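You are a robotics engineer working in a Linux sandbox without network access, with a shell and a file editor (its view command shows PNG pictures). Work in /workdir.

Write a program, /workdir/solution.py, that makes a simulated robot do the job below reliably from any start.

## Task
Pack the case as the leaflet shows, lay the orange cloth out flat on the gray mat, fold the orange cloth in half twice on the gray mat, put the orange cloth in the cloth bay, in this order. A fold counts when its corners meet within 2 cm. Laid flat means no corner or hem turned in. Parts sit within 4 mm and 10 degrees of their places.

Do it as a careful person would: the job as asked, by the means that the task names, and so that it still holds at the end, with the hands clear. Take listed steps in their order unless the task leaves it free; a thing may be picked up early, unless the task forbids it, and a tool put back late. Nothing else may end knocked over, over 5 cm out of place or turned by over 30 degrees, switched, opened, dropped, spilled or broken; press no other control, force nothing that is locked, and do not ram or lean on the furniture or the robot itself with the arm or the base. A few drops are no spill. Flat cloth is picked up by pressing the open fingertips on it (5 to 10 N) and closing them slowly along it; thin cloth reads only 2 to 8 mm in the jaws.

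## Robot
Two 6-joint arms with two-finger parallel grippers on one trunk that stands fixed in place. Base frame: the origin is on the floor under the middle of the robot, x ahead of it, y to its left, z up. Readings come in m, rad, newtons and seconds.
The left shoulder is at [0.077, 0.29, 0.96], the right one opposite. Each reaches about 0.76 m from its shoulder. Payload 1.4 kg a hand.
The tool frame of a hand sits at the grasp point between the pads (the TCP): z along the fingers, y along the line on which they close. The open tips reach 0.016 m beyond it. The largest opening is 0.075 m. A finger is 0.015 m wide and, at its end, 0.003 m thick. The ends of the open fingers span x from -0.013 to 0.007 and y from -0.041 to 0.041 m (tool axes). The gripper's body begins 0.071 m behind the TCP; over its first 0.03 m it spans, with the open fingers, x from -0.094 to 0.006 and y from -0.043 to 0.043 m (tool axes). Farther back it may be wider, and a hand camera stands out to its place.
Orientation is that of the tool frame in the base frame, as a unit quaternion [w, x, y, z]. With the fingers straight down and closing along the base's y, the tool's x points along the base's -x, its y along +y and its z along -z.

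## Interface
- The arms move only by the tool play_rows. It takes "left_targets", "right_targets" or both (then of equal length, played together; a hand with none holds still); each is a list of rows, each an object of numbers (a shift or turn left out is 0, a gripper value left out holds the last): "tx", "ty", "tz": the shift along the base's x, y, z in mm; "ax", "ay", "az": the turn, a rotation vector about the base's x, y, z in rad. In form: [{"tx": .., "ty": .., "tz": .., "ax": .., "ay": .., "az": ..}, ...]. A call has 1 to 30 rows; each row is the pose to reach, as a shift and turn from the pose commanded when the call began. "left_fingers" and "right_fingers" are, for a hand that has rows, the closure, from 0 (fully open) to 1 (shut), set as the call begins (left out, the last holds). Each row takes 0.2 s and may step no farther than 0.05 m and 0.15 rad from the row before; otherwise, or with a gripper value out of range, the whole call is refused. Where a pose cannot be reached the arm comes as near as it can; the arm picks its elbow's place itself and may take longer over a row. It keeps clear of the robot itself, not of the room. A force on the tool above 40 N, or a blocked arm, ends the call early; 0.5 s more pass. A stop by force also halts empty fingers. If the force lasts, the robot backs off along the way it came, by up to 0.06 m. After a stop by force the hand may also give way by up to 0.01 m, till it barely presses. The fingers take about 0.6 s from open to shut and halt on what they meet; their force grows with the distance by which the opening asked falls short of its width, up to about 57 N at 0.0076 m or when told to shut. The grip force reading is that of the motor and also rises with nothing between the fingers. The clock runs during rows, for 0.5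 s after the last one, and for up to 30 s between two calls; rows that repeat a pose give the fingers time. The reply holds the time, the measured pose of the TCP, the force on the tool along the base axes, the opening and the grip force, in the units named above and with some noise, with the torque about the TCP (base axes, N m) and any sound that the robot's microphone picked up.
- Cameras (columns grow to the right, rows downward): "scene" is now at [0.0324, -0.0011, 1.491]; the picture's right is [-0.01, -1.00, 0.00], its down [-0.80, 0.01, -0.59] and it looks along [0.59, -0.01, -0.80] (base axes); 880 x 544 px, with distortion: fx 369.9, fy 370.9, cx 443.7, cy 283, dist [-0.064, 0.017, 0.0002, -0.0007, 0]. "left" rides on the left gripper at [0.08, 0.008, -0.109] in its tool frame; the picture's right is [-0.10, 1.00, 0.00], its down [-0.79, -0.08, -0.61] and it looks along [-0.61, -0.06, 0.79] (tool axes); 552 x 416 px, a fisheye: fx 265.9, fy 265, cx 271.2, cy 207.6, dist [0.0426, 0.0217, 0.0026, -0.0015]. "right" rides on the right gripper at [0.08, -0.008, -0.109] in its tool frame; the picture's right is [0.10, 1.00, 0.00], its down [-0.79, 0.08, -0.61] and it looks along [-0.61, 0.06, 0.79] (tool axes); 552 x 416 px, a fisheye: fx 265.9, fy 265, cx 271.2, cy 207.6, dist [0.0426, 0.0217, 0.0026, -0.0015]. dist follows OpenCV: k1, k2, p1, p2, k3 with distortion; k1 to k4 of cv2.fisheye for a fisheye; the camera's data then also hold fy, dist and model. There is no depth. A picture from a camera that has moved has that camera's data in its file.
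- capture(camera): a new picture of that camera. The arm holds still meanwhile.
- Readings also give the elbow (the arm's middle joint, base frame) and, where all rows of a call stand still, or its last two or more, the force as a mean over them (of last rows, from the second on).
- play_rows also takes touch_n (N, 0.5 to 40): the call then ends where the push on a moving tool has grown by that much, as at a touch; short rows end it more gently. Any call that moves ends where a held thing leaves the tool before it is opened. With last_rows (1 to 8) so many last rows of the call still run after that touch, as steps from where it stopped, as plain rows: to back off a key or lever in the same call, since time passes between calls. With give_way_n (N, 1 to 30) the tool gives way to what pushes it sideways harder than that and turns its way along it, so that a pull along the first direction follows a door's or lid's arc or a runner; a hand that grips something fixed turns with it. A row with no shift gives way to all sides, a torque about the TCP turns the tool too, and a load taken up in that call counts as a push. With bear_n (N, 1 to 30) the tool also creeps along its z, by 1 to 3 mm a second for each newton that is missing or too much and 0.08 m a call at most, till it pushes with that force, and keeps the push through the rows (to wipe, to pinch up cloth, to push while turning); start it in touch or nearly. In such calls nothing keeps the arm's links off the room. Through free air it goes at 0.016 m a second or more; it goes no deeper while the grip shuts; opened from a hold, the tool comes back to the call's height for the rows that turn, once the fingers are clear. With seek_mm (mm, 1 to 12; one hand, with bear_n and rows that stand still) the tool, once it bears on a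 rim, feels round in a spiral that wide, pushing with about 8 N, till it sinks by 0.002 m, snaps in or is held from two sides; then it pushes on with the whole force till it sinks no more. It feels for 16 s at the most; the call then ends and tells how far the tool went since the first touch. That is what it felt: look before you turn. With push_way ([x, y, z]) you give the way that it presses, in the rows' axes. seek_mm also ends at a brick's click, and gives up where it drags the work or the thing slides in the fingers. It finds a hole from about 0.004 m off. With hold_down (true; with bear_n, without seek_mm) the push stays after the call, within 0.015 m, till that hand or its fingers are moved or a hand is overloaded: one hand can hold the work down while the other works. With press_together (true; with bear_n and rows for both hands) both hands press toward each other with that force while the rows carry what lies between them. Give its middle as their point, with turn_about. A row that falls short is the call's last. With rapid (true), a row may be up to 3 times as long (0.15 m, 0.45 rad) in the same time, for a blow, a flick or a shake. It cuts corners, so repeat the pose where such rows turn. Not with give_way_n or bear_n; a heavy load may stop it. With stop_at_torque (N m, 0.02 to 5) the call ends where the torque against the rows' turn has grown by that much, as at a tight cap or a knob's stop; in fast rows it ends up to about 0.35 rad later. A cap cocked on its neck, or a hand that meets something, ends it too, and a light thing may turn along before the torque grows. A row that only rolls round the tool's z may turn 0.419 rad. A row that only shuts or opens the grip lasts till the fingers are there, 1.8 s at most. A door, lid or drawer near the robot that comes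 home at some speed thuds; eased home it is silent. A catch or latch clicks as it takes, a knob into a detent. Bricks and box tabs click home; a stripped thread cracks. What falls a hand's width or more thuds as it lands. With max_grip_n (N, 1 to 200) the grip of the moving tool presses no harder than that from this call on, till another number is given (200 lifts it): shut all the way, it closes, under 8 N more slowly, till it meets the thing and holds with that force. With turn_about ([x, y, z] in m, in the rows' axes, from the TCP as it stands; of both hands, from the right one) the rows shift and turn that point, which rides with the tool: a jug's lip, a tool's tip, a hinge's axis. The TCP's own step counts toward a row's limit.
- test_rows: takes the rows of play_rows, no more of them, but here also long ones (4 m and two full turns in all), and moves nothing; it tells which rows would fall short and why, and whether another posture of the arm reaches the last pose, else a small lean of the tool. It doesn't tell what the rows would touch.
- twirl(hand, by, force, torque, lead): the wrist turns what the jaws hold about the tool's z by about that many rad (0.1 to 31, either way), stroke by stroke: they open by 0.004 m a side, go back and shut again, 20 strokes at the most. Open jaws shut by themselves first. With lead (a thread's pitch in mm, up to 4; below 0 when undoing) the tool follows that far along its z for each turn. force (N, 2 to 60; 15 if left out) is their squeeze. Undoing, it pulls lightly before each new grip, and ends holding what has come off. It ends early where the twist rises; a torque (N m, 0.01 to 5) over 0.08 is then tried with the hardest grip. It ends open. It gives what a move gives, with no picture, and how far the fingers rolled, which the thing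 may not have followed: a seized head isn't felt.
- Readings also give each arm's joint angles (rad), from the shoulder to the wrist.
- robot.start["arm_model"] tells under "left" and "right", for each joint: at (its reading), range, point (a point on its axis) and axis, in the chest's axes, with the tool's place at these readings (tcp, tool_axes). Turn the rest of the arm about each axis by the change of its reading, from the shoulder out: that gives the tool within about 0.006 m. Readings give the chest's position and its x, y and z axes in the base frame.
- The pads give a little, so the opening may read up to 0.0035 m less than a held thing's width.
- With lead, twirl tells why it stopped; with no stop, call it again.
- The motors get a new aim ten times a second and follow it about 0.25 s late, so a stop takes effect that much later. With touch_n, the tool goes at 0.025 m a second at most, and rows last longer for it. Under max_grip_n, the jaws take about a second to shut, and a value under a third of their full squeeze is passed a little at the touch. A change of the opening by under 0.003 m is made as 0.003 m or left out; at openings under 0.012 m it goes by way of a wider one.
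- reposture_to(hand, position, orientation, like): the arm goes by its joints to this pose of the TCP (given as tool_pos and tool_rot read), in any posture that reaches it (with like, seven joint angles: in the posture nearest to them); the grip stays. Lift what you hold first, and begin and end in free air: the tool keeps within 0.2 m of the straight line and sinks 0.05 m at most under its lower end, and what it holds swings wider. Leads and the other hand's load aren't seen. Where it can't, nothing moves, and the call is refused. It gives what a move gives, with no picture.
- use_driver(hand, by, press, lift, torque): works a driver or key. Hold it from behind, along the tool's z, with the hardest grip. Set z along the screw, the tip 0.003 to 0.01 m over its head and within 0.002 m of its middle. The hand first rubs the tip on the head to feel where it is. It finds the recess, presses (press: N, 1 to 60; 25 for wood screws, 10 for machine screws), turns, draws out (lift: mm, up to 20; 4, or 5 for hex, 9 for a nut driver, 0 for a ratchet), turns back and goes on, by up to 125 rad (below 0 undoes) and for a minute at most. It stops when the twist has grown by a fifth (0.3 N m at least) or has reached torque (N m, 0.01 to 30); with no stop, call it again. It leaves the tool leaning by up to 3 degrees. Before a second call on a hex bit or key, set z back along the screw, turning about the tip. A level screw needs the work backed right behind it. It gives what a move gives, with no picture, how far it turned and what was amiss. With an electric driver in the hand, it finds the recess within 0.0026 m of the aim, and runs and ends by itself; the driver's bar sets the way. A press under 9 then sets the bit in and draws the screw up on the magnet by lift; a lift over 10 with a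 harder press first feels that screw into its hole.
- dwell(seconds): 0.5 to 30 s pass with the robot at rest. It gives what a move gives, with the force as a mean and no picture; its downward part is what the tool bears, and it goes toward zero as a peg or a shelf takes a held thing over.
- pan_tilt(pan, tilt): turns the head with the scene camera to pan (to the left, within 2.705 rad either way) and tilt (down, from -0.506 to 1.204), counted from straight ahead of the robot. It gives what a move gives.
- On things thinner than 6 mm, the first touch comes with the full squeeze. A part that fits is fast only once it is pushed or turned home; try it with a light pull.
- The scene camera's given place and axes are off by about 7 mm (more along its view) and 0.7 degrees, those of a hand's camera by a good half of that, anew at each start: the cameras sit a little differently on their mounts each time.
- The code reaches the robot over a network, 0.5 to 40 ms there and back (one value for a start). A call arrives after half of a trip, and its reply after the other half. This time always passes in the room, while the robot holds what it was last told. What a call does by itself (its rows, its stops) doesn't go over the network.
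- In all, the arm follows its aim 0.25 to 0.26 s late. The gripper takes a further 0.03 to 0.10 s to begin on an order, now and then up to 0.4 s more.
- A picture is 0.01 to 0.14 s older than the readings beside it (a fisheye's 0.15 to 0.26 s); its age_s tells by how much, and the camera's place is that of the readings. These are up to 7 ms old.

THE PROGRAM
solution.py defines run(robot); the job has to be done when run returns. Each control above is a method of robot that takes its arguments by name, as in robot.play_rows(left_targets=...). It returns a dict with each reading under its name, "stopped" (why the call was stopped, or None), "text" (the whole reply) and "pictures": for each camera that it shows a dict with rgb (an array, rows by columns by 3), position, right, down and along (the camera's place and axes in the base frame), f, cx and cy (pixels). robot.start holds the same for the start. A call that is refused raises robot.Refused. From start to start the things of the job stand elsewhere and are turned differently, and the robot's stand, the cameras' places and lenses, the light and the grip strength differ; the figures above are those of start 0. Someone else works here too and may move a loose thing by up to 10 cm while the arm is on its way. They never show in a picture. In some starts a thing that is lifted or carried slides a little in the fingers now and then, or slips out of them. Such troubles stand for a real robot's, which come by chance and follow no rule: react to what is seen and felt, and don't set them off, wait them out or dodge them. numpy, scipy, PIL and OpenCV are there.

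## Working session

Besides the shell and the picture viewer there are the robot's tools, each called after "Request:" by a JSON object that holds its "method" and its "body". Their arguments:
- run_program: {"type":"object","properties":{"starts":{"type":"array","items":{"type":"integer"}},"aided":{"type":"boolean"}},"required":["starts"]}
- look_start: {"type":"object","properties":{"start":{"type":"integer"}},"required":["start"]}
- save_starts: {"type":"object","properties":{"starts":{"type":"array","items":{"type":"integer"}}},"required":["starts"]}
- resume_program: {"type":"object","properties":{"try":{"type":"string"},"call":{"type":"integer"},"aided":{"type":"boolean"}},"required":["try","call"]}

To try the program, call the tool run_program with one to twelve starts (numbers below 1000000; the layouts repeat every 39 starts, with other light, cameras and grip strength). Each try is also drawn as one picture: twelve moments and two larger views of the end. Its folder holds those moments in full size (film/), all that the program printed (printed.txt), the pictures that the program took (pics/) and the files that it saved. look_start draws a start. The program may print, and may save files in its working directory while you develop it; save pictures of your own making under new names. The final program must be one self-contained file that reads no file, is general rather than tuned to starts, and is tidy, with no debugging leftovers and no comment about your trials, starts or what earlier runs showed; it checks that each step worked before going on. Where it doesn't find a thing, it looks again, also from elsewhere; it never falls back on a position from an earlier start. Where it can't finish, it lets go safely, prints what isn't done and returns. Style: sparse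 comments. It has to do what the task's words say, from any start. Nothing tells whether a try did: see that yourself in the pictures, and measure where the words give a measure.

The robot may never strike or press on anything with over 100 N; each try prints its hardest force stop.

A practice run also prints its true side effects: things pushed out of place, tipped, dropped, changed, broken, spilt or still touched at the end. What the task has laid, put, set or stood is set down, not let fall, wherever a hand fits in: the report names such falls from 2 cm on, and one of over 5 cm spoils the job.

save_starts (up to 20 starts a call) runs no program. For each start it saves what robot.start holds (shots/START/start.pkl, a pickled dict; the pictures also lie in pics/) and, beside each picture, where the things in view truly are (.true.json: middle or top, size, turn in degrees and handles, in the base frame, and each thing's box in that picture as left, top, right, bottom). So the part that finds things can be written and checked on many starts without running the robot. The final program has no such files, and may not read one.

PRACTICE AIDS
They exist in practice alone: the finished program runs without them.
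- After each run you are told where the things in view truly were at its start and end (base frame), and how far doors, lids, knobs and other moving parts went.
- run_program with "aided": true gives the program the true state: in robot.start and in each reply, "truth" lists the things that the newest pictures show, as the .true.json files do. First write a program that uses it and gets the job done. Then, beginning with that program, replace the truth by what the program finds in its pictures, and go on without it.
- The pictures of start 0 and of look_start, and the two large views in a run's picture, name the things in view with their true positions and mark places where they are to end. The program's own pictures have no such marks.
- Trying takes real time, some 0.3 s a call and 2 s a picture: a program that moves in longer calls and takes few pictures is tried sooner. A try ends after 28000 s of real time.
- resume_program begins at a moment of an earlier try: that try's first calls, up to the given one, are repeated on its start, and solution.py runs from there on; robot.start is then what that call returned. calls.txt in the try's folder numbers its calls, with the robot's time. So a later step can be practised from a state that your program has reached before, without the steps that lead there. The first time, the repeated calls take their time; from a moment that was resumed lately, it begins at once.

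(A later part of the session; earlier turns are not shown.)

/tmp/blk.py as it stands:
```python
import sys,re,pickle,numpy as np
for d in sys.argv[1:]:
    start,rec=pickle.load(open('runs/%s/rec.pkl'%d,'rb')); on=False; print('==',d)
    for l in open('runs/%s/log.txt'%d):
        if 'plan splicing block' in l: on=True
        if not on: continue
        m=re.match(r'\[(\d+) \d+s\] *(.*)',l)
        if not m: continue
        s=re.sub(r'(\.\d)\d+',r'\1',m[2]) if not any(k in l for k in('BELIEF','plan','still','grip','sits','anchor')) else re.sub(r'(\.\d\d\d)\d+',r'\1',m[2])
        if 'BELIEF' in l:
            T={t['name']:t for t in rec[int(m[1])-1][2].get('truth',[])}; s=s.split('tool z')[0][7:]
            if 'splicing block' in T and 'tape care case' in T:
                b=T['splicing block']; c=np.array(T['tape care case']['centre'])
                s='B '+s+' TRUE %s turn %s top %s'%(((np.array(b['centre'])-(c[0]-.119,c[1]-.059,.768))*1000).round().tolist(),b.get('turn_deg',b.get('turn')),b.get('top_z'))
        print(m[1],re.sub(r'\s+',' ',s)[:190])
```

```bash
cd /workdir && sed -i "s/turn %s top %s'%(\(.*\),b.get('turn_deg',b.get('turn')),b.get('top_z'))/yaw %s tilt %s case %s'%(\1,b['yaw'],b['tilt'],T['tape care case']['yaw'])/" /tmp/blk.py; for s in 82 87 77 80 38 43; do python3 /tmp/blk.py 060_start$s | grep -vE "line up|near|miss|still 0.[6-9]|blocked 1" | cut -c1-150; done; python3 /tmp/blk.py 060_start85 060_start46 | grep -E "^==|plan.*blocked 0|B \[.* 1[5-8]\.[0-9]* *\] tilt|SETB|anchor" | cut -c1-150
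```

```text
== 060_start82
91 plan splicing block 0.634 [[0.284, -0.511, 0.779, 0.17, 0.723], [0.273, -0.284, 0.79, 0.0, 1.565]] blocked 0
98 grip 0.021 0.022 55.700 [-0.142 -0.168 -0.121 2.310 -3.002 -1.488 ]
99 B [ 12.907 -225.573 -7.438] tilt [0.094 0.169] TRUE [13.0, -224.0, -7.0] yaw -138.0 tilt 11 case -90.0
99 anchor splicing block [ 0.783 -0.001 0.269 -0.493 0.831 -5.108] 0.433 0.676 True
101 B [-1.495 1.407 31.032] tilt [0.009 0.014 ] TRUE [-2.0, 2.0, 29.0] yaw -91.0 tilt 3 case -90.0
101 still 0.555 36 True
101 slid? 0.7 [ 1.3 -0.0 0.6 -0.6 -20.4 3.3]
103 B [-0.545 1.303 19.793] tilt [0.005 0.006] TRUE [-1.0, 3.0, 18.0] yaw -90.0 tilt 3 case -90.0
103 still 0.555 36 True
103 slid? 0.7 [ 0.6 -0.0 1.6 -0.0 -28.6 4.3]
108 B [-0.911 -0.503 19.335] tilt [-0.000 0.001] TRUE [-1.0, 1.0, 17.0] yaw -90.0 tilt 3 case -90.0
109 pushed [ 0.6 0.3 -0.4 1.3 -5.5 -0.0] [0.0 0.5 0.9]
111 B [-0.638 -0.714 3.650] tilt [-0.001 0.007 ] TRUE [-1.0, 1.0, 1.0] yaw -90.0 tilt 3 case -90.0
111 still 0.583 36 True
111 slid? 0.6 [ 1.7 -0.0 0.4 -0.3 -15.5 2.3]
111 down 3.6 3.1 [-0.0 1.3 6.1]
113 B [0.809 0.174 1.753] tilt [0.001 0.001] TRUE [0.0, 0.0, 0.0] yaw -91.0 tilt 0 case -90.0
113 down 1.7 1.7 [-3.1 -2.2 5.5]
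117 sits splicing block [ 0.492 -0.547 -0.314 1.956 4.834 -8.222] 0.458 0.595 1.000
117 DONE
117 wall 488.3
== 060_start87
69 plan splicing block 1.345 [[0.494, -0.525, 0.776, 0.3, -1.342], [0.231, -0.269, 0.791, 0.3, 1.578]] blocked 0
75 grip 0.021 0.022 60.400 [ 0.162 -0.370 0.399 -0.716 -1.993 -1.359]
76 B [ 265.749 -267.004 -13.208] tilt [-0.001 -0.000] TRUE [263.0, -267.0, -13.0] yaw -77.0 tilt 0 case -90.0
76 anchor splicing block [-0.545 0.093 0.034 -0.973 0.046 -3.149] 0.738 0.660 False
79 B [ 1.308 -0.042 30.925] tilt [-0.003 0.012] TRUE [1.0, 0.0, 33.0] yaw 90.0 tilt 1 case -90.0
82 B [ 0.302 -0.632 19.959] tilt [-0.001 0.001] TRUE [0.0, 0.0, 22.0] yaw 90.0 tilt 0 case -90.0
83 pushed [ 0.4 0.3 1.0 0.2 -7.2 0.2] [0.1 0.8 0.2]
85 B [ 0.463 0.125 -1.386] tilt [-0.001 0.002] TRUE [0.0, 0.0, 0.0] yaw 90.0 tilt 0 case -90.0
85 down -1.3 -1.0 [0.2 0.3 2.2]
89 sits splicing block [ 0.296 -0.359 -0.432 3.640 1.37 -0.697] -0.276 0.663 1.000
89 SETBACK the splicing block is not at its place
97 sits splicing block [ 0.334 -0.439 -0.808 -4.750 4.847 2.667] 0.211 0.689 1.942
97 DONE
97 wall 386.4
== 060_start77
76 plan splicing block 1.812 [[0.241, -0.434, 0.784, 0.0, -1.41], [0.225, -0.237, 0.79, 0.0, 1.573]] blocked 0
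83 grip 0.021 0.022 55.400 [ 0.072 -0.548 -0.167 -1.041 -1.977 -0.081]
84 B [ 16.683 -201.703 -3.967] tilt [0.000 0.001] TRUE [16.0, -201.0, -4.0] yaw -81.0 tilt 0 case -90.0
84 anchor splicing block [-0.781 -0.091 0.043 -0.004 0.058 -0.881] 0.511 0.555 True
87 B [-0.210 -1.387 30.659 ] tilt [0.000 0.011] TRUE [0.0, -1.0, 31.0] yaw 90.0 tilt 1 case -90.0
92 B [-0.549 -0.984 20.484] tilt [-0.004 -0.001] TRUE [-1.0, 0.0, 21.0] yaw 90.0 tilt 0 case -90.0
97 B [-0.558 0.248 18.930] tilt [-0.000 0.002] TRUE [-1.0, 1.0, 19.0] yaw 90.0 tilt 0 case -90.0
98 pushed [ 0.0 -0.9 -1.1 -2.3 -1.0 -2.0] [-0.4 1.1 0.8]
100 B [-0.644 0.129 0.344] tilt [0.002 0.006] TRUE [-1.0, 1.0, 0.0] yaw 90.0 tilt 0 case -90.0
100 down 0.3 0.0 [-0.5 0.1 4.0]
104 sits splicing block [-0.764 0.097 -0.033 -4.334 -8.704 1.666] 0.275 0.666 1.000
104 DONE
104 wall 343.5
== 060_start80
82 plan splicing block 0.586 [[0.45, -0.396, 0.783, 0.15, -0.835], [0.23, -0.245, 0.79, 0.15, 1.574]] blocked 0
90 grip 0.021 0.022 54.300 [-0.177 -0.104 -1.376 -1.669 -2.199 0.463 ]
91 B [ 223.445 -155.867 -3.249 ] tilt [-0.000 -0.000] TRUE [223.0, -155.0, -4.0] yaw -48.0 tilt 0 case -90.0
91 anchor splicing block [-0.641 0.065 0.833 0.020 0.120 0.162] 0.738 0.672 False
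94 B [-2.223 -0.809 31.751] tilt [-0.005 0.011] TRUE [-2.0, -1.0, 33.0] yaw 90.0 tilt 1 case -90.0
97 B [ 0.376 0.917 20.739] tilt [ 0.003 -0.000] TRUE [0.0, 1.0, 21.0] yaw 90.0 tilt 0 case -90.0
98 pushed [-0.5 -0.1 -0.2 -2.8 0.8 -8.3] [-0.1 0.4 0.6 ]
100 B [-0.160 0.968 -0.436] tilt [0.004 0.000] TRUE [0.0, 1.0, 0.0] yaw 90.0 tilt 0 case -90.0
100 down -0.4 0.2 [0.7 0.1 2.6]
104 sits splicing block [-0.196 -0.345 -0.232 4.276 -2.8 6.097] 0.143 0.690 1.000
104 DONE
104 wall 385.9
== 060_start38
70 plan splicing block 0.818 [[0.244, -0.432, 0.784, 0.0, -1.408], [0.228, -0.235, 0.79, 0.0, 1.572]] blocked 0
76 grip 0.021 0.022 56.000 [-1.124 0.883 -0.502 0.686 9.153 -1.233]
77 B [ 15.555 -201.789 -4.037] tilt [0.000 0.001] TRUE [16.0, -201.0, -4.0] yaw -81.0 tilt 0 case -90.0
77 anchor splicing block [ 0.169 0.076 -0.051 -0.003 0.031 -0.214] 0.455 0.552 False
80 B [-0.455 -0.453 30.941] tilt [-0.000 0.012] TRUE [0.0, 1.0, 32.0] yaw 90.0 tilt 1 case -90.0
85 B [ 1.191 0.596 20.652] tilt [-0.003 -0.000] TRUE [1.0, 2.0, 22.0] yaw 90.0 tilt 0 case -90.0
89 B [ 0.780 -0.967 20.446] tilt [ 0.001 -0.000] TRUE [1.0, 1.0, 22.0] yaw 90.0 tilt 0 case -90.0
90 pushed [-0.4 0.7 -0.9 -2.7 1.8 -1.0] [-0.3 0.9 0.9]
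92 B [ 0.714 -1.188 -0.081 ] tilt [0.002 0.004] TRUE [1.0, 1.0, 1.0] yaw 90.0 tilt 0 case -90.0
92 down -0.0 0.1 [ 0.3 -0.0 0.9]
96 sits splicing block [ 0.169 -0.429 -0.326 1.105 0.916 4.400] 0.252 0.642 1.000
96 DONE
96 wall 380.4
== 060_start43
73 plan splicing block 0.676 [[0.291, -0.531, 0.779, 0.176, 0.729], [0.279, -0.3, 0.79, 0.0, -1.571]] blocked 0
79 grip 0.021 0.022 56.000 [ 0.131 -0.793 0.256 -11.958 4.953 12.425]
80 B [ 14.279 -225.837 -7.418] tilt [0.102 0.117] TRUE [13.0, -224.0, -7.0] yaw -138.0 tilt 11 case -90.0
80 anchor splicing block [-0.119 -0.131 -0.002 -0.416 0.525 -4.651] 0.381 0.491 True
83 B [-2.331 -1.986 30.349 ] tilt [-0.002 -0.014] TRUE [-2.0, 0.0, 29.0] yaw 90.0 tilt 2 case -90.0
86 B [-0.800 0.124 19.689] tilt [ 0.005 -0.006] TRUE [-1.0, 2.0, 18.0] yaw 91.0 tilt 2 case -90.0
87 pushed [ 0.1 -0.3 -1.0 5.1 -5.4 -2.1 ] [0.1 0.7 0.9]
89 B [-0.804 0.040 2.923] tilt [ 0.008 -0.005] TRUE [-1.0, 2.0, 1.0] yaw 90.0 tilt 2 case -90.0
89 down 2.9 2.6 [-1.2 -0.3 6.3]
93 sits splicing block [-0.670 0.478 -0.341 -1.974 -7.164 -1.008] 0.522 0.595 1.000
93 DONE
93 wall 384.7
== 060_start85
89 plan splicing block 3.276 [[0.474, -0.63, 0.775, 0.55, 0.442], [0.284, -0.331, 0.79, 0.55, -1.573]] blocked 0
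99 anchor splicing block [ 0.012 -0.152 -0.220 1.844 -0.011 3.045] 0.675 0.476 True
113 B [-2.149 -0.147 17.914] tilt [ 0.001 -0.008] TRUE [-2.0, -0.0, 18.0] yaw -90.0 tilt 0 case -90.0
113 anchor splicing block [-0.398 0.085 0.935 0.949 0.006 1.579] 0.422 0.611 True
130 B [-1.108 1.743 17.333] tilt [-0.000 -0.006] TRUE [0.0, 2.0, 18.0] yaw -89.0 tilt 0 case -90.0
135 B [-2.250 -2.467 17.349] tilt [ 0.005 -0.014] TRUE [-2.0, -2.0, 18.0] yaw -90.0 tilt 1 case -90.0
140 B [-0.957 2.955 17.407] tilt [ 0.003 -0.008] TRUE [-1.0, 3.0, 18.0] yaw -90.0 tilt 0 case -90.0
151 B [-0.129 -5.575 16.945] tilt [ 0.013 -0.003] TRUE [0.0, -5.0, 18.0] yaw -90.0 tilt 1 case -90.0
162 B [-1.360 -1.006 17.225 ] tilt [ 0.003 -0.011] TRUE [-2.0, -1.0, 18.0] yaw -90.0 tilt 0 case -90.0
185 SETBACK the splicing block does not go in
187 plan splicing block 1.939 [[0.478, -0.628, 0.775, 0.301, -2.704], [0.284, -0.338, 0.79, 0.3, -1.573]] blocked 0
== 060_start46
87 plan splicing block 3.098 [[0.465, -0.641, 0.775, 0.55, 0.451], [0.272, -0.344, 0.79, 0.55, -1.563]] blocked 0
94 anchor splicing block [ 1.187 -0.093 -0.420 -0.006 0.022 0.026] 0.712 0.645 True
102 B [-0.018 -1.006 17.439] tilt [ 0.008 -0.001] TRUE [0.0, -2.0, 18.0] yaw -90.0 tilt 1 case -90.0
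102 anchor splicing block [ 0.030 -0.025 0.144 -0.132 0.101 -0.204] 0.281 0.574 True
107 B [-1.073 -0.419 17.652] tilt [-0.001 -0.005] TRUE [-1.0, -2.0, 18.0] yaw -90.0 tilt 0 case -90.0
112 B [ 0.001 -0.199 17.478] tilt [ 0.004 -0.001] TRUE [0.0, -2.0, 18.0] yaw -90.0 tilt 0 case -90.0
121 B [-0.869 -1.276 17.671] tilt [-0.001 -0.003] TRUE [-1.0, -3.0, 18.0] yaw -90.0 tilt 0 case -90.0
127 B [-1.499 2.552 17.657] tilt [-0.002 -0.010] TRUE [-2.0, 1.0, 18.0] yaw -90.0 tilt 0 case -90.0
132 B [ 0.435 -4.926 17.242] tilt [ 0.008 -0.004] TRUE [0.0, -7.0, 18.0] yaw -90.0 tilt 1 case -90.0
138 B [ 0.540 -1.632 17.37 ] tilt [ 0.006 -0.005] TRUE [1.0, -3.0, 18.0] yaw -90.0 tilt 1 case -90.0
145 B [-1.334 0.302 17.656] tilt [-0.002 -0.004] TRUE [-1.0, -1.0, 18.0] yaw -90.0 tilt 0 case -90.0
155 SETBACK the splicing block does not go in
157 plan splicing block 1.860 [[0.467, -0.642, 0.775, 0.299, -2.689], [0.272, -0.351, 0.79, 0.3, -1.563]] blocked 0
165 anchor splicing block [-0.556 -0.029 -0.407 -0.247 -0.011 0.807] 0.470 0.557 False
176 B [-1.145 0.479 17.643] tilt [-0.004 -0.001] TRUE [-1.0, -0.0, 18.0] yaw 90.0 tilt 0 case -90.0
176 anchor splicing block [-0.756 -0.067 0.114 -0.496 -0.033 1.571] 0.284 0.538 True
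184 B [-0.481 0.219 17.049] tilt [ 0.001 -0.001] TRUE [0.0, -0.0, 18.0] yaw 90.0 tilt 0 case -90.0
```

```bash
cd /workdir && cat /tmp/cock2.py | head -50; sed -n '/^class Sighting/,$p' src/e_find.py; sed -n '/^class Fit/,/^def search_pose/p' src/b_edges.py; grep -n -A22 "def line_up" src/c_arm.py;  grep -n -A14 "def move" src/c_arm.py; grep -n -A40 "def play" src/c_arm.py
```

```text
from tv import *
blk=Part(*LEAFLET[0][2]); site,_=site_of('055_start65'); goal=site.poses['case']@blk.place; ims=[]
Ts=[goal]+[goal@pose((s*0.001,0,0.0087),rot([0,-s*0.26,0])) for s in (-1,1)]
for n in (207,210,214,218,220,226):
    v=hand('055_start65',n,site); print(n,v.located,v.share)
    im=np.ascontiguousarray(v.rgb[...,::-1]); im=cv2.resize(im,None,fx=2,fy=2,interpolation=cv2.INTER_CUBIC)
    for T,c in zip(Ts,((0,255,0),(0,0,255),(255,0,0))):
        for p in v.project(blk.shape.edges(T,v)[:,:3]): cv2.circle(im,tuple(int(x) for x in p*2+0.5),1,c,-1)
    c=np.clip((v.project(goal[:3,3]+0.03*UP)*2).astype(int),(300,220),(1104-300,832-220)); im=im[c[1]-220:c[1]+220,c[0]-300:c[0]+300].copy(); cv2.putText(im,str(n),(3,14),0,.5,(0,255,255)); ims.append(im)
cv2.imwrite('v/a.png',np.vstack([np.hstack(ims[:3]),np.hstack(ims[3:])]))
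class Sighting:
    """A part's pose, fitted to its edges near a guess, and a score of how well the views bear it out."""

    def __init__(self, views, site, shape, T, cov, reaches=(4, 3, 2), search=False, above=0.0):
        middle = pose(shape.height / 2 * UP)

        def edges_of(M, view):
            edges = shape.edges(M @ inverse(middle), view)
            return edges[edges[:, 2] > above]

        start = search_pose(views, edges_of, T @ middle, cov, 1200) if search else T @ middle
        self.fit = Fit(views, edges_of, start, cov, reaches, T @ middle, 0.06)
        self.T, self.centre = self.fit.T @ inverse(middle), self.fit.T[:3, 3]
        self.colour, self.sight = (float(v[0]) for v in likeness(views, site, shape, self.T, above=above))
        if isinstance(shape, Block) and site.floor(self.centre) == BAY_Z:  # It mirrors as gray as the bay is.
            self.colour = max(self.colour, 0.25)
        self.score = min(self.colour, 0.5 + 0.2 * self.colour) + self.fit.share


def settled(site, shape, T):
    """The ways in which the part could rest near this pose, flat or tipped over an edge, each with its doubt."""
    axis = int(np.argmax(np.abs(T[2, :3])))
    upright = axis == 2 or isinstance(shape, Block)
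    up = T[:3, axis] * np.sign(T[2, axis]) if upright else unit(UP - T[2, 2] * T[:3, 2])
    centre = apply(T, shape.height / 2 * UP)
    flat = pose(centre, rot(unit(np.cross(up, UP)) * np.arccos(min(up[2], 1))) @ T[:3, :3])
    hull = apply(flat, shape.hull - shape.height / 2 * UP)
    hull = hull[hull[:, 2] < hull[:, 2].min() + 0.002]
    slants = np.mgrid[-0.44:0.45:0.04, -0.44:0.45:0.04].reshape(2, -1).T
    lifts = np.max(site.floor(hull) - hull[:, 2] - slants @ (hull - centre)[:, :2].T, 1)
    ways = []
    rests = {(lifts[k], *slants[k]) for weight in 0.003 * np.vstack([np.eye(2), -np.eye(2)])
             for k in [np.argmin(lifts + slants @ weight)]} | {(site.floor(centre) - hull[:, 2].min(), 0.0, 0.0)}
    for lift, along_x, along_y in np.unique(np.round(list(rests), 4), axis=0):
        tipped = np.hypot(along_x, along_y) > 0.01
        rest = nudged(flat, vec(0, 0, lift, along_y, -along_x, 0)) @ pose(-shape.height / 2 * UP)
        tilt = 0.05 if tipped else 0.004 if upright else 0.02
        ways.append((rest, spread((0.004, 0.004, 0.002 if tipped else 0.0005), (tilt, tilt, 0.15))))
    return ways


def sight_near(views, site, shape, T, search=True):
    """The best sighting of a part that rests near this pose."""
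    for reaches in ((4, 3), (3, 2)):
        sighting = max((Sighting(views, site, shape, *way, reaches, search) for way in settled(site, shape, T)),
                       key=lambda s: s.score)
        T, search = sighting.T, False
    return sighting


def seek(views, site, shape, spots):
    """Sightings of a part at or near these spots of the table, the best first."""
    rng = np.random.default_rng(0)
    presence, sight = 0.0, 0.3
    for view in views:
        pixels = view.project(spots + 0.014 * UP)
        shade, seen = sample(shades(view, site), pixels), view.sees(pixels)
        presence = presence + seen * np.max([odds(shade, PAINTS[p], 0.4) for p in set(shape.skin_paints)], 0)
        sight = sight + seen
    order = np.argsort(-presence / sight)
    seeds = spots[order[apart(spots[order, :2], 0.02)]]
    sightings = []
    for rest, period in shape.rests():
        def poses_of(rows):
            T = np.tile(np.eye(4), (len(rows), 1, 1))
            T[:, :3, :3] = Rotation.from_rotvec(rows[:, 2:] * UP).as_matrix()
            T[:, :2, 3] = rows[:, :2]
            T[:, 2, 3] = site.floor(T[:, :3, 3])
            return T @ rest

        rows = np.c_[seeds[:, :2], np.zeros(len(seeds))]
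        for scatter, count in ((0.012, 5000 if period else 1500), (0.005, 1200), (0.002, 800)):
            rows = np.vstack([rows, rows[rng.integers(len(rows), size=count)]
                              + rng.standard_normal((count, 3)) * scatter * (1, 1, 30 * bool(period))])
            rows[:, 2] += rng.uniform(0, period, len(rows)) * (scatter > 0.01)
            rows = rows[np.argsort(-likeness(views, site, shape, poses_of(rows), 3 if scatter > 0.004 else 1)[0])]
            ends = np.c_[rows[:, :2], np.cos(rows[:, 2:]) * 0.02, np.sin(rows[:, 2:]) * 0.02]
            rows = rows[apart(ends if period > np.pi else rows[:, :2], 0.03, 20)]
        scores = likeness(views, site, shape, poses_of(rows[:5]))[0]
        sightings += [sight_near(views, site, shape, T, False) for T in poses_of(rows[:5])[scores > 0.15]]
    sightings.sort(key=lambda sighting: -sighting.score)
    sightings += [sight_near(views, site, shape, sighting.T) for sighting in sightings[:2]]
    return sorted(sightings, key=lambda sighting: -sighting.score)


def apart(points, distance, most=40):
    """Indices of the first points that keep this distance from all that were taken before them."""
    taken, free = [], np.ones(len(points), bool)
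    while free.any() and len(taken) < most:
        taken.append(int(np.argmax(free)))
        free &= np.linalg.norm(points - points[taken[-1]], axis=1) > distance
    return taken


def table_spots(site, x=(-0.2, 0.21), y=(-0.41, -0.11)):
    spots = apply(site.poses["case"], np.mgrid[x[0]:x[1]:0.004, y[0]:y[1]:0.004, :1].reshape(3, -1).T)
    spots[:, 2] = site.floor(spots)
    return spots
class Fit:
    """The pose of a body, fitted to its edges in some views, near a prior pose with covariance cov."""

    def __init__(self, views, edges_of, T, cov, reaches=(5, 3, 2), prior=None, trust=1.0):
        prior, stiffness = T if prior is None else prior, np.linalg.inv(cov)
        self.information, self.matched, self.expected = np.zeros((6, 6)), 0.0, 0
        for reach in reaches:
            pairs = []
            for view in views:
                edges, pixels, normal = shown(view, edges_of(T, view))
                if len(edges):
                    pairs.append((view, apply(inverse(T), edges[:, :3]), normal,
                                  *snap(view, edges, pixels, normal, reach)))
            for _ in range(3 if pairs else 0):
                rows, misses, weights = [], [], []
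                for view, own, normal, found, sure in pairs:
                    points = apply(T, own)
                    rows.append(np.einsum("nk,nkj->nj", normal, pixel_rates(view, points, T[:3, 3])))
                    misses.append(np.sum((found - view.project(points)) * normal, 1))
                    weights.append(sure)
                J, miss, sure = np.vstack(rows), np.concatenate(misses), np.concatenate(weights)
                weight = trust * sure / (1 + (miss / (0.4 * reach)) ** 2) ** 2 / (0.25 * reach) ** 2
                self.information = J.T @ (J * weight[:, None])
                T = nudged(T, np.linalg.solve(self.information + stiffness,
                                              J.T @ (weight * miss) + stiffness @ gap(T, prior)))
                self.matched, self.expected = float(np.sum(sure * (np.abs(miss) < 0.8))), len(miss)
        self.T, self.share = T, self.matched / max(self.expected, 1)
        self.cov = np.linalg.inv(self.information + stiffness)


def spread(shift, turn):
    """Covariance of a pose from its spreads in place and in turn, each one number or three."""
    return np.diag(np.r_[np.ones(3) * shift, np.ones(3) * turn] ** 2)


def from_above(view, image, z, xs, ys):
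    """The image redrawn on a level plane, and which of those points the view sees."""
    X, Y = np.meshgrid(xs, ys, indexing="ij")
    pixels = view.project(np.stack([X, Y, np.full_like(X, z)], -1))
    return sample(image, pixels), view.sees(pixels)


def find_flat(view, edges):
    """The place and turn on the table at which a flat body's edges fit best."""
    step, pad = 0.004, 75
    xs, ys = np.arange(-0.15, 1.05, step), np.arange(-0.95, 0.95, step)
    image, seen = from_above(view, view.tones(1.5), np.median(edges[:, 2]), xs, ys)
    along_y, along_x = (s * seen[..., None] for s in slopes(cv2.GaussianBlur(image, (0, 0), 0.8)))
    best = (-np.inf, None)
    for yaw in np.arange(-0.6, 0.61, 0.04):
        score, maps = 0.0, {}
        for edge in placed(edges[::3], pose(np.zeros(3), rot_z(yaw))):
            angle = round(np.arctan2(edge[7], edge[6]) / 0.4) * 0.4
            key = (angle, *edge[9:12])
            if key not in maps:
                slope = along_x * np.float32(np.cos(angle)) + along_y * np.float32(np.sin(angle))
                maps[key] = np.tanh(slope @ edge[9:12].astype(np.float32) / 0.05)
            i, j = np.round(edge[:2] / step).astype(int) + pad
            score = score + maps[key][i:i + len(xs) - 2 * pad, j:j + len(ys) - 2 * pad]
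        i, j = np.unravel_index(np.argmax(score), score.shape)
        if score[i, j] > best[0]:
            best = (score[i, j], pose((xs[i + pad], ys[j + pad], 0.0), rot_z(yaw)))
    return best[1]


# The fixtures, each about its own middle, at their heights over the floor.
TABLE_Z, BOARD_Z, BAY_Z, FOAM_Z, RIM_Z = 0.740, 0.749, 0.753, 0.7703, 0.7728
MAT_HALF, BOARD_HALF, CASE_HALF = vec(0.18, 0.20), vec(0.16, 0.185), vec(0.1555, 0.1026)
TABLE, TABLE_HALF = vec(0.123, -0.14), vec(0.327, 0.597)
POCKETS = {"cleaner bottle": (-0.0555, 0.0698, 0.0176), "oil bottle": (-0.0555, 0.0179, 0.0126),
           "swab tube": (-0.0555, -0.0310, 0.0151), "head brush": (-0.0555, -0.0760, 0.0111)}
TALL_PEG, SHORT_PEG, PEG_RADIUS = vec(-0.1183, 0.0671, 0.799), vec(-0.1183, 0.0073, 0.783), 0.010
SLOT, SLOT_HALF = vec(-0.1184, -0.0581), vec(0.0118, 0.0347)
FOAM, FOAM_HALF = vec(-0.0888, 0.0), vec(0.0634, 0.0994)
BAY, BAY_HALF = vec(0.063, 0.0), vec(0.088, 0.098)
FIXTURES = {
    "case": np.vstack(
        [ring_edge(vec(x, y, FOAM_Z), r, BRIGHTER, 28) for x, y, r in POCKETS.values()]
        + [box_edges(SLOT, SLOT_HALF, FOAM_Z, BRIGHTER, 0.0035),
           box_edges(FOAM, FOAM_HALF, FOAM_Z, DARKER, 0.007),
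           box_edges((0.0, 0.0), CASE_HALF, RIM_Z, BRIGHTER, 0.009, -1)]),
    "board": np.vstack([box_edges((0.0, 0.0), BOARD_HALF, BOARD_Z, LESS_RED, 0.008, -1),
                        box_edges((0.0, 0.0), BOARD_HALF, TABLE_Z, LESS_RED, 0.008, 1)]),
    "mat": box_edges((0.0, 0.0), MAT_HALF, TABLE_Z, GREENER, 0.01),
}


class Site:
    """Where the case, its board and the mat are. Everything else is measured against them."""

    def __init__(self, view):
        self.poses = {name: find_flat(view, edges) for name, edges in FIXTURES.items()}
        for reaches in ((6, 4, 3), (3, 2), (2,)):
            shares = self.adjust([view], reaches)
        self.found = min(shares.values()) > 0.2

    def adjust(self, views, reaches=(3, 2), doubt=spread(0.012, 0.015)):
        """Fits the fixtures' places and the views' poses to one another; returns how well each fixture shows."""
        pivot = pose(apply(self.poses["case"], TABLE_Z * UP))
        size, cov, flat = 3 * len(self.poses), spread(0.01, 0.03), np.eye(6)[:, [0, 1, 5]]
        H = np.diag(np.r_[np.tile([1e4, 1e4, 1e3], len(self.poses)), np.tile(1 / np.diag(doubt), len(views))])
        g, shares = np.zeros(len(H)), dict.fromkeys(self.poses, 0.0)
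        for (b, name), (v, view) in itertools.product(enumerate(self.poses), enumerate(views)):
            edges = placed(self.own_edges(name, view), inverse(pivot) @ self.poses[name])
            fit = Fit([view], lambda T, _: placed(edges, T), pivot, cov, reaches)
            if fit.matched > 12:
                A = np.zeros((6, len(H)))
                A[:, 3 * b:3 * b + 3], A[:, size + 6 * v:size + 6 * v + 6] = flat, -np.eye(6)
                H += A.T @ fit.information @ A
                g += A.T @ np.linalg.solve(fit.cov, gap(pivot, fit.T))
                shares[name] = max(shares[name], fit.share)
        steps = np.linalg.solve(H, g)
        for b, name in enumerate(self.poses):
            self.poses[name] = nudged(pivot, flat @ steps[3 * b:3 * b + 3]) @ inverse(pivot) @ self.poses[name]
        for view, step in zip(views, steps[size:].reshape(-1, 6)):
            view.T = nudged(pivot, step) @ inverse(pivot) @ view.T
        return shares

    def own_edges(self, name, view):
        edges = FIXTURES[name]
        if name == "case":
            return edges
        points = apply(self.poses[name], edges[:, :3])
        sight = points + (view.eye - points) * ((RIM_Z - points[:, 2]) / (view.eye[2] - points[:, 2]))[:, None]
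        return edges[~self.within("case", points, CASE_HALF + 0.006) & ~self.within("case", sight, CASE_HALF + 0.003)]

    def within(self, name, points, half):
        return (np.abs(apply(inverse(self.poses[name]), points)[..., :2]) < half).all(-1)

    def on_table(self, points, margin=0.0):
        own = apply(inverse(self.poses["mat"]), points)[..., :2]
        return (np.abs(own - TABLE) < TABLE_HALF - margin).all(-1)

    def locate(self, view, pivot, cov, reaches=(4, 3, 2), search=False):
        """Moves the view's camera to where the fixtures' edges say it is; cov is its doubt about the pivot."""
        T = pose(pivot)
        edges = np.vstack([placed(self.own_edges(name, view), inverse(T) @ P) for name, P in self.poses.items()])

        def edges_of(moved, _):
            return placed(edges, moved)

        fit = Fit([view], edges_of, search_pose([view], edges_of, T, cov) if search else T, cov, reaches, T)
        fit.good = fit.matched > 30 and fit.share > 0.25
        if fit.good:
            view.T = T @ inverse(fit.T) @ view.T
        return fit

    def floor(self, points):
        """Height of what lies under these points."""
        z = np.where(self.within("board", points, BOARD_HALF), BOARD_Z, TABLE_Z)
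        z = np.where(self.within("case", points, CASE_HALF), RIM_Z, z)
        own = apply(inverse(self.poses["case"]), points)[..., :2]
        z = np.where((np.abs(own - FOAM) < FOAM_HALF).all(-1), FOAM_Z, z)
        return np.where((np.abs(own - BAY) < BAY_HALF).all(-1), BAY_Z, z)
297:    def line_up(self, arm, T, tolerance, tries=4):
298-        """Comes down onto a pose by the same short way each time, aiming off by what it missed the time before."""
299-        aim, aside = T, 0.002 * unit(np.cross(UP, T[:3, 3] - arm.base))
300-        for _ in range(tries):
301-            top = shifted(aim, aside + 0.007 * UP)
302-            stopped = self.move(arm, [top, top, shifted(aim, 0.004 * UP), aim], 0.02, rest=1, free=False)
303-            miss = gap(arm.T, T)
304-            log('   line up', miss * 1000)  # DEV
305-            if stopped or norm(miss[:3] * (1, 1, 0.4)) < tolerance:
306-                break
307-            aim = nudged(aim, miss * (0.85 if norm(miss[:3]) > 0.0025 else 0.4))
308-        return stopped
309-
310-    def reachable(self, arm, path):
311-        """Whether the robot itself finds these joint angles in reach and clear of its own body."""
312-        picks = [path[i] for i in np.unique(np.linspace(0, len(path) - 1, 30).astype(int))]
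313-        rows = self._rows(arm, [arm.chain.forward(q)[0] for q in picks])
314-        try:
315-            return "short" not in self.robot.test_rows(**{arm.name + "_targets": rows})["text"]
316-        except self.robot.Refused:
317-            return False
318-
319-    def snapshot(self, arm):
281:    def move(self, arm, poses, step=0.03, opening=None, rest=0, **options):
282-        path = self.line(arm, poses, step)
283-        return self.play({arm: path + path[-1:] * rest}, opening, **options)
284-
285-    def go(self, goals, opening=None, step=0.04):
286-        return self.play({arm: (path := self.swing(arm, T, step)) + path[-1:] for arm, T in goals.items()}, opening)
287-
288-    def hold(self, arms, opening=None, rows=1, **options):
289-        """Stands still, so that the fingers can act."""
290-        call = dict(options)
291-        for arm in arms:
292-            call[arm.name + "_targets"] = [{"tx": 0.0}] * rows
293-            if opening is not None:
294-                call[arm.name + "_fingers"] = float(np.clip(1 - opening / OPEN, 0, 1))
295-        return self._take(self.robot.play_rows(**call))
209:    def play(self, paths, opening=None, free=True, **options):
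210-        """Plays paths of joint angles, {arm: [q, ...]}; returns why it stopped, or None."""
211-        count = max(len(path) for path in paths.values())
212-        for first in range(0, count, 30):
213-            call, plans = dict(options), {}
214-            for arm, path in paths.items():
215-                path = (list(path) + [path[-1]] * count)[first:min(first + 30, count)]
216-                plans[arm] = (arm.command, path[-1], *self._commands(arm, path, 3 if options.get("rapid") else 1))
217-                call[arm.name + "_targets"] = self._rows(arm, plans[arm][2])
218-                width = opening.get(arm) if isinstance(opening, dict) else opening
219-                if width is not None:
220-                    call[arm.name + "_fingers"] = float(np.clip(1 - width / OPEN, 0, 1))
221-            reply = self._take(self.robot.play_rows(**call))
222-            short = re.search(r"(left|right) hand out of reach.*?row (\d+)(?:.*?short by ([\d.]+) m)?", reply["text"])
223-            for arm, (began, goal, poses, way) in plans.items():
224-                if reply["stopped"]:
225-                    arm.rest_at(arm.read)
226-                elif short:
227-                    before, aim = [began, *poses][min(int(short[2]), len(poses)) - 1:][:2]
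228-                    lack = float(short[3] or 0) / (norm(gap(aim, before)[:3]) + 1e-6) * (short[1] == arm.name)
229-                    arm.rest_at(nudged(aim, min(lack, 1) * gap(aim, before)))
230-                else:
231-                    arm.command, arm.aimed, arm.way = poses[-1], goal, way
232-                    if free:
233-                        self._trim(arm, goal)
234-            if reply["stopped"] or short:
235-                return reply["stopped"] or "the arm fell short"
236-        return None
237-
238-    @staticmethod
239-    def _trim(arm, goal):
240-        """Puts a part of the last miss down to a commanded pose that is not where it was thought to be."""
241-        miss = gap(arm.chain.forward(goal)[0], arm.read)
242-        arm.command = nudged(arm.command, miss * (0.8 if norm(miss[:3]) > 0.006 else 0.25))
243-
244-    @staticmethod
245-    def counts(marks, step):
246-        """Rows needed between the poses, each a step (or 3.5 times that in rad) long."""
247-        ways = [gap(a, b) for a, b in zip(marks, marks[1:])]
248-        return [int(np.ceil(max(norm(way[:3]) / step, norm(way[3:]) / min(3.5 * step + 0.02, 0.12), 1e-6)))
249-                for way in ways]
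```

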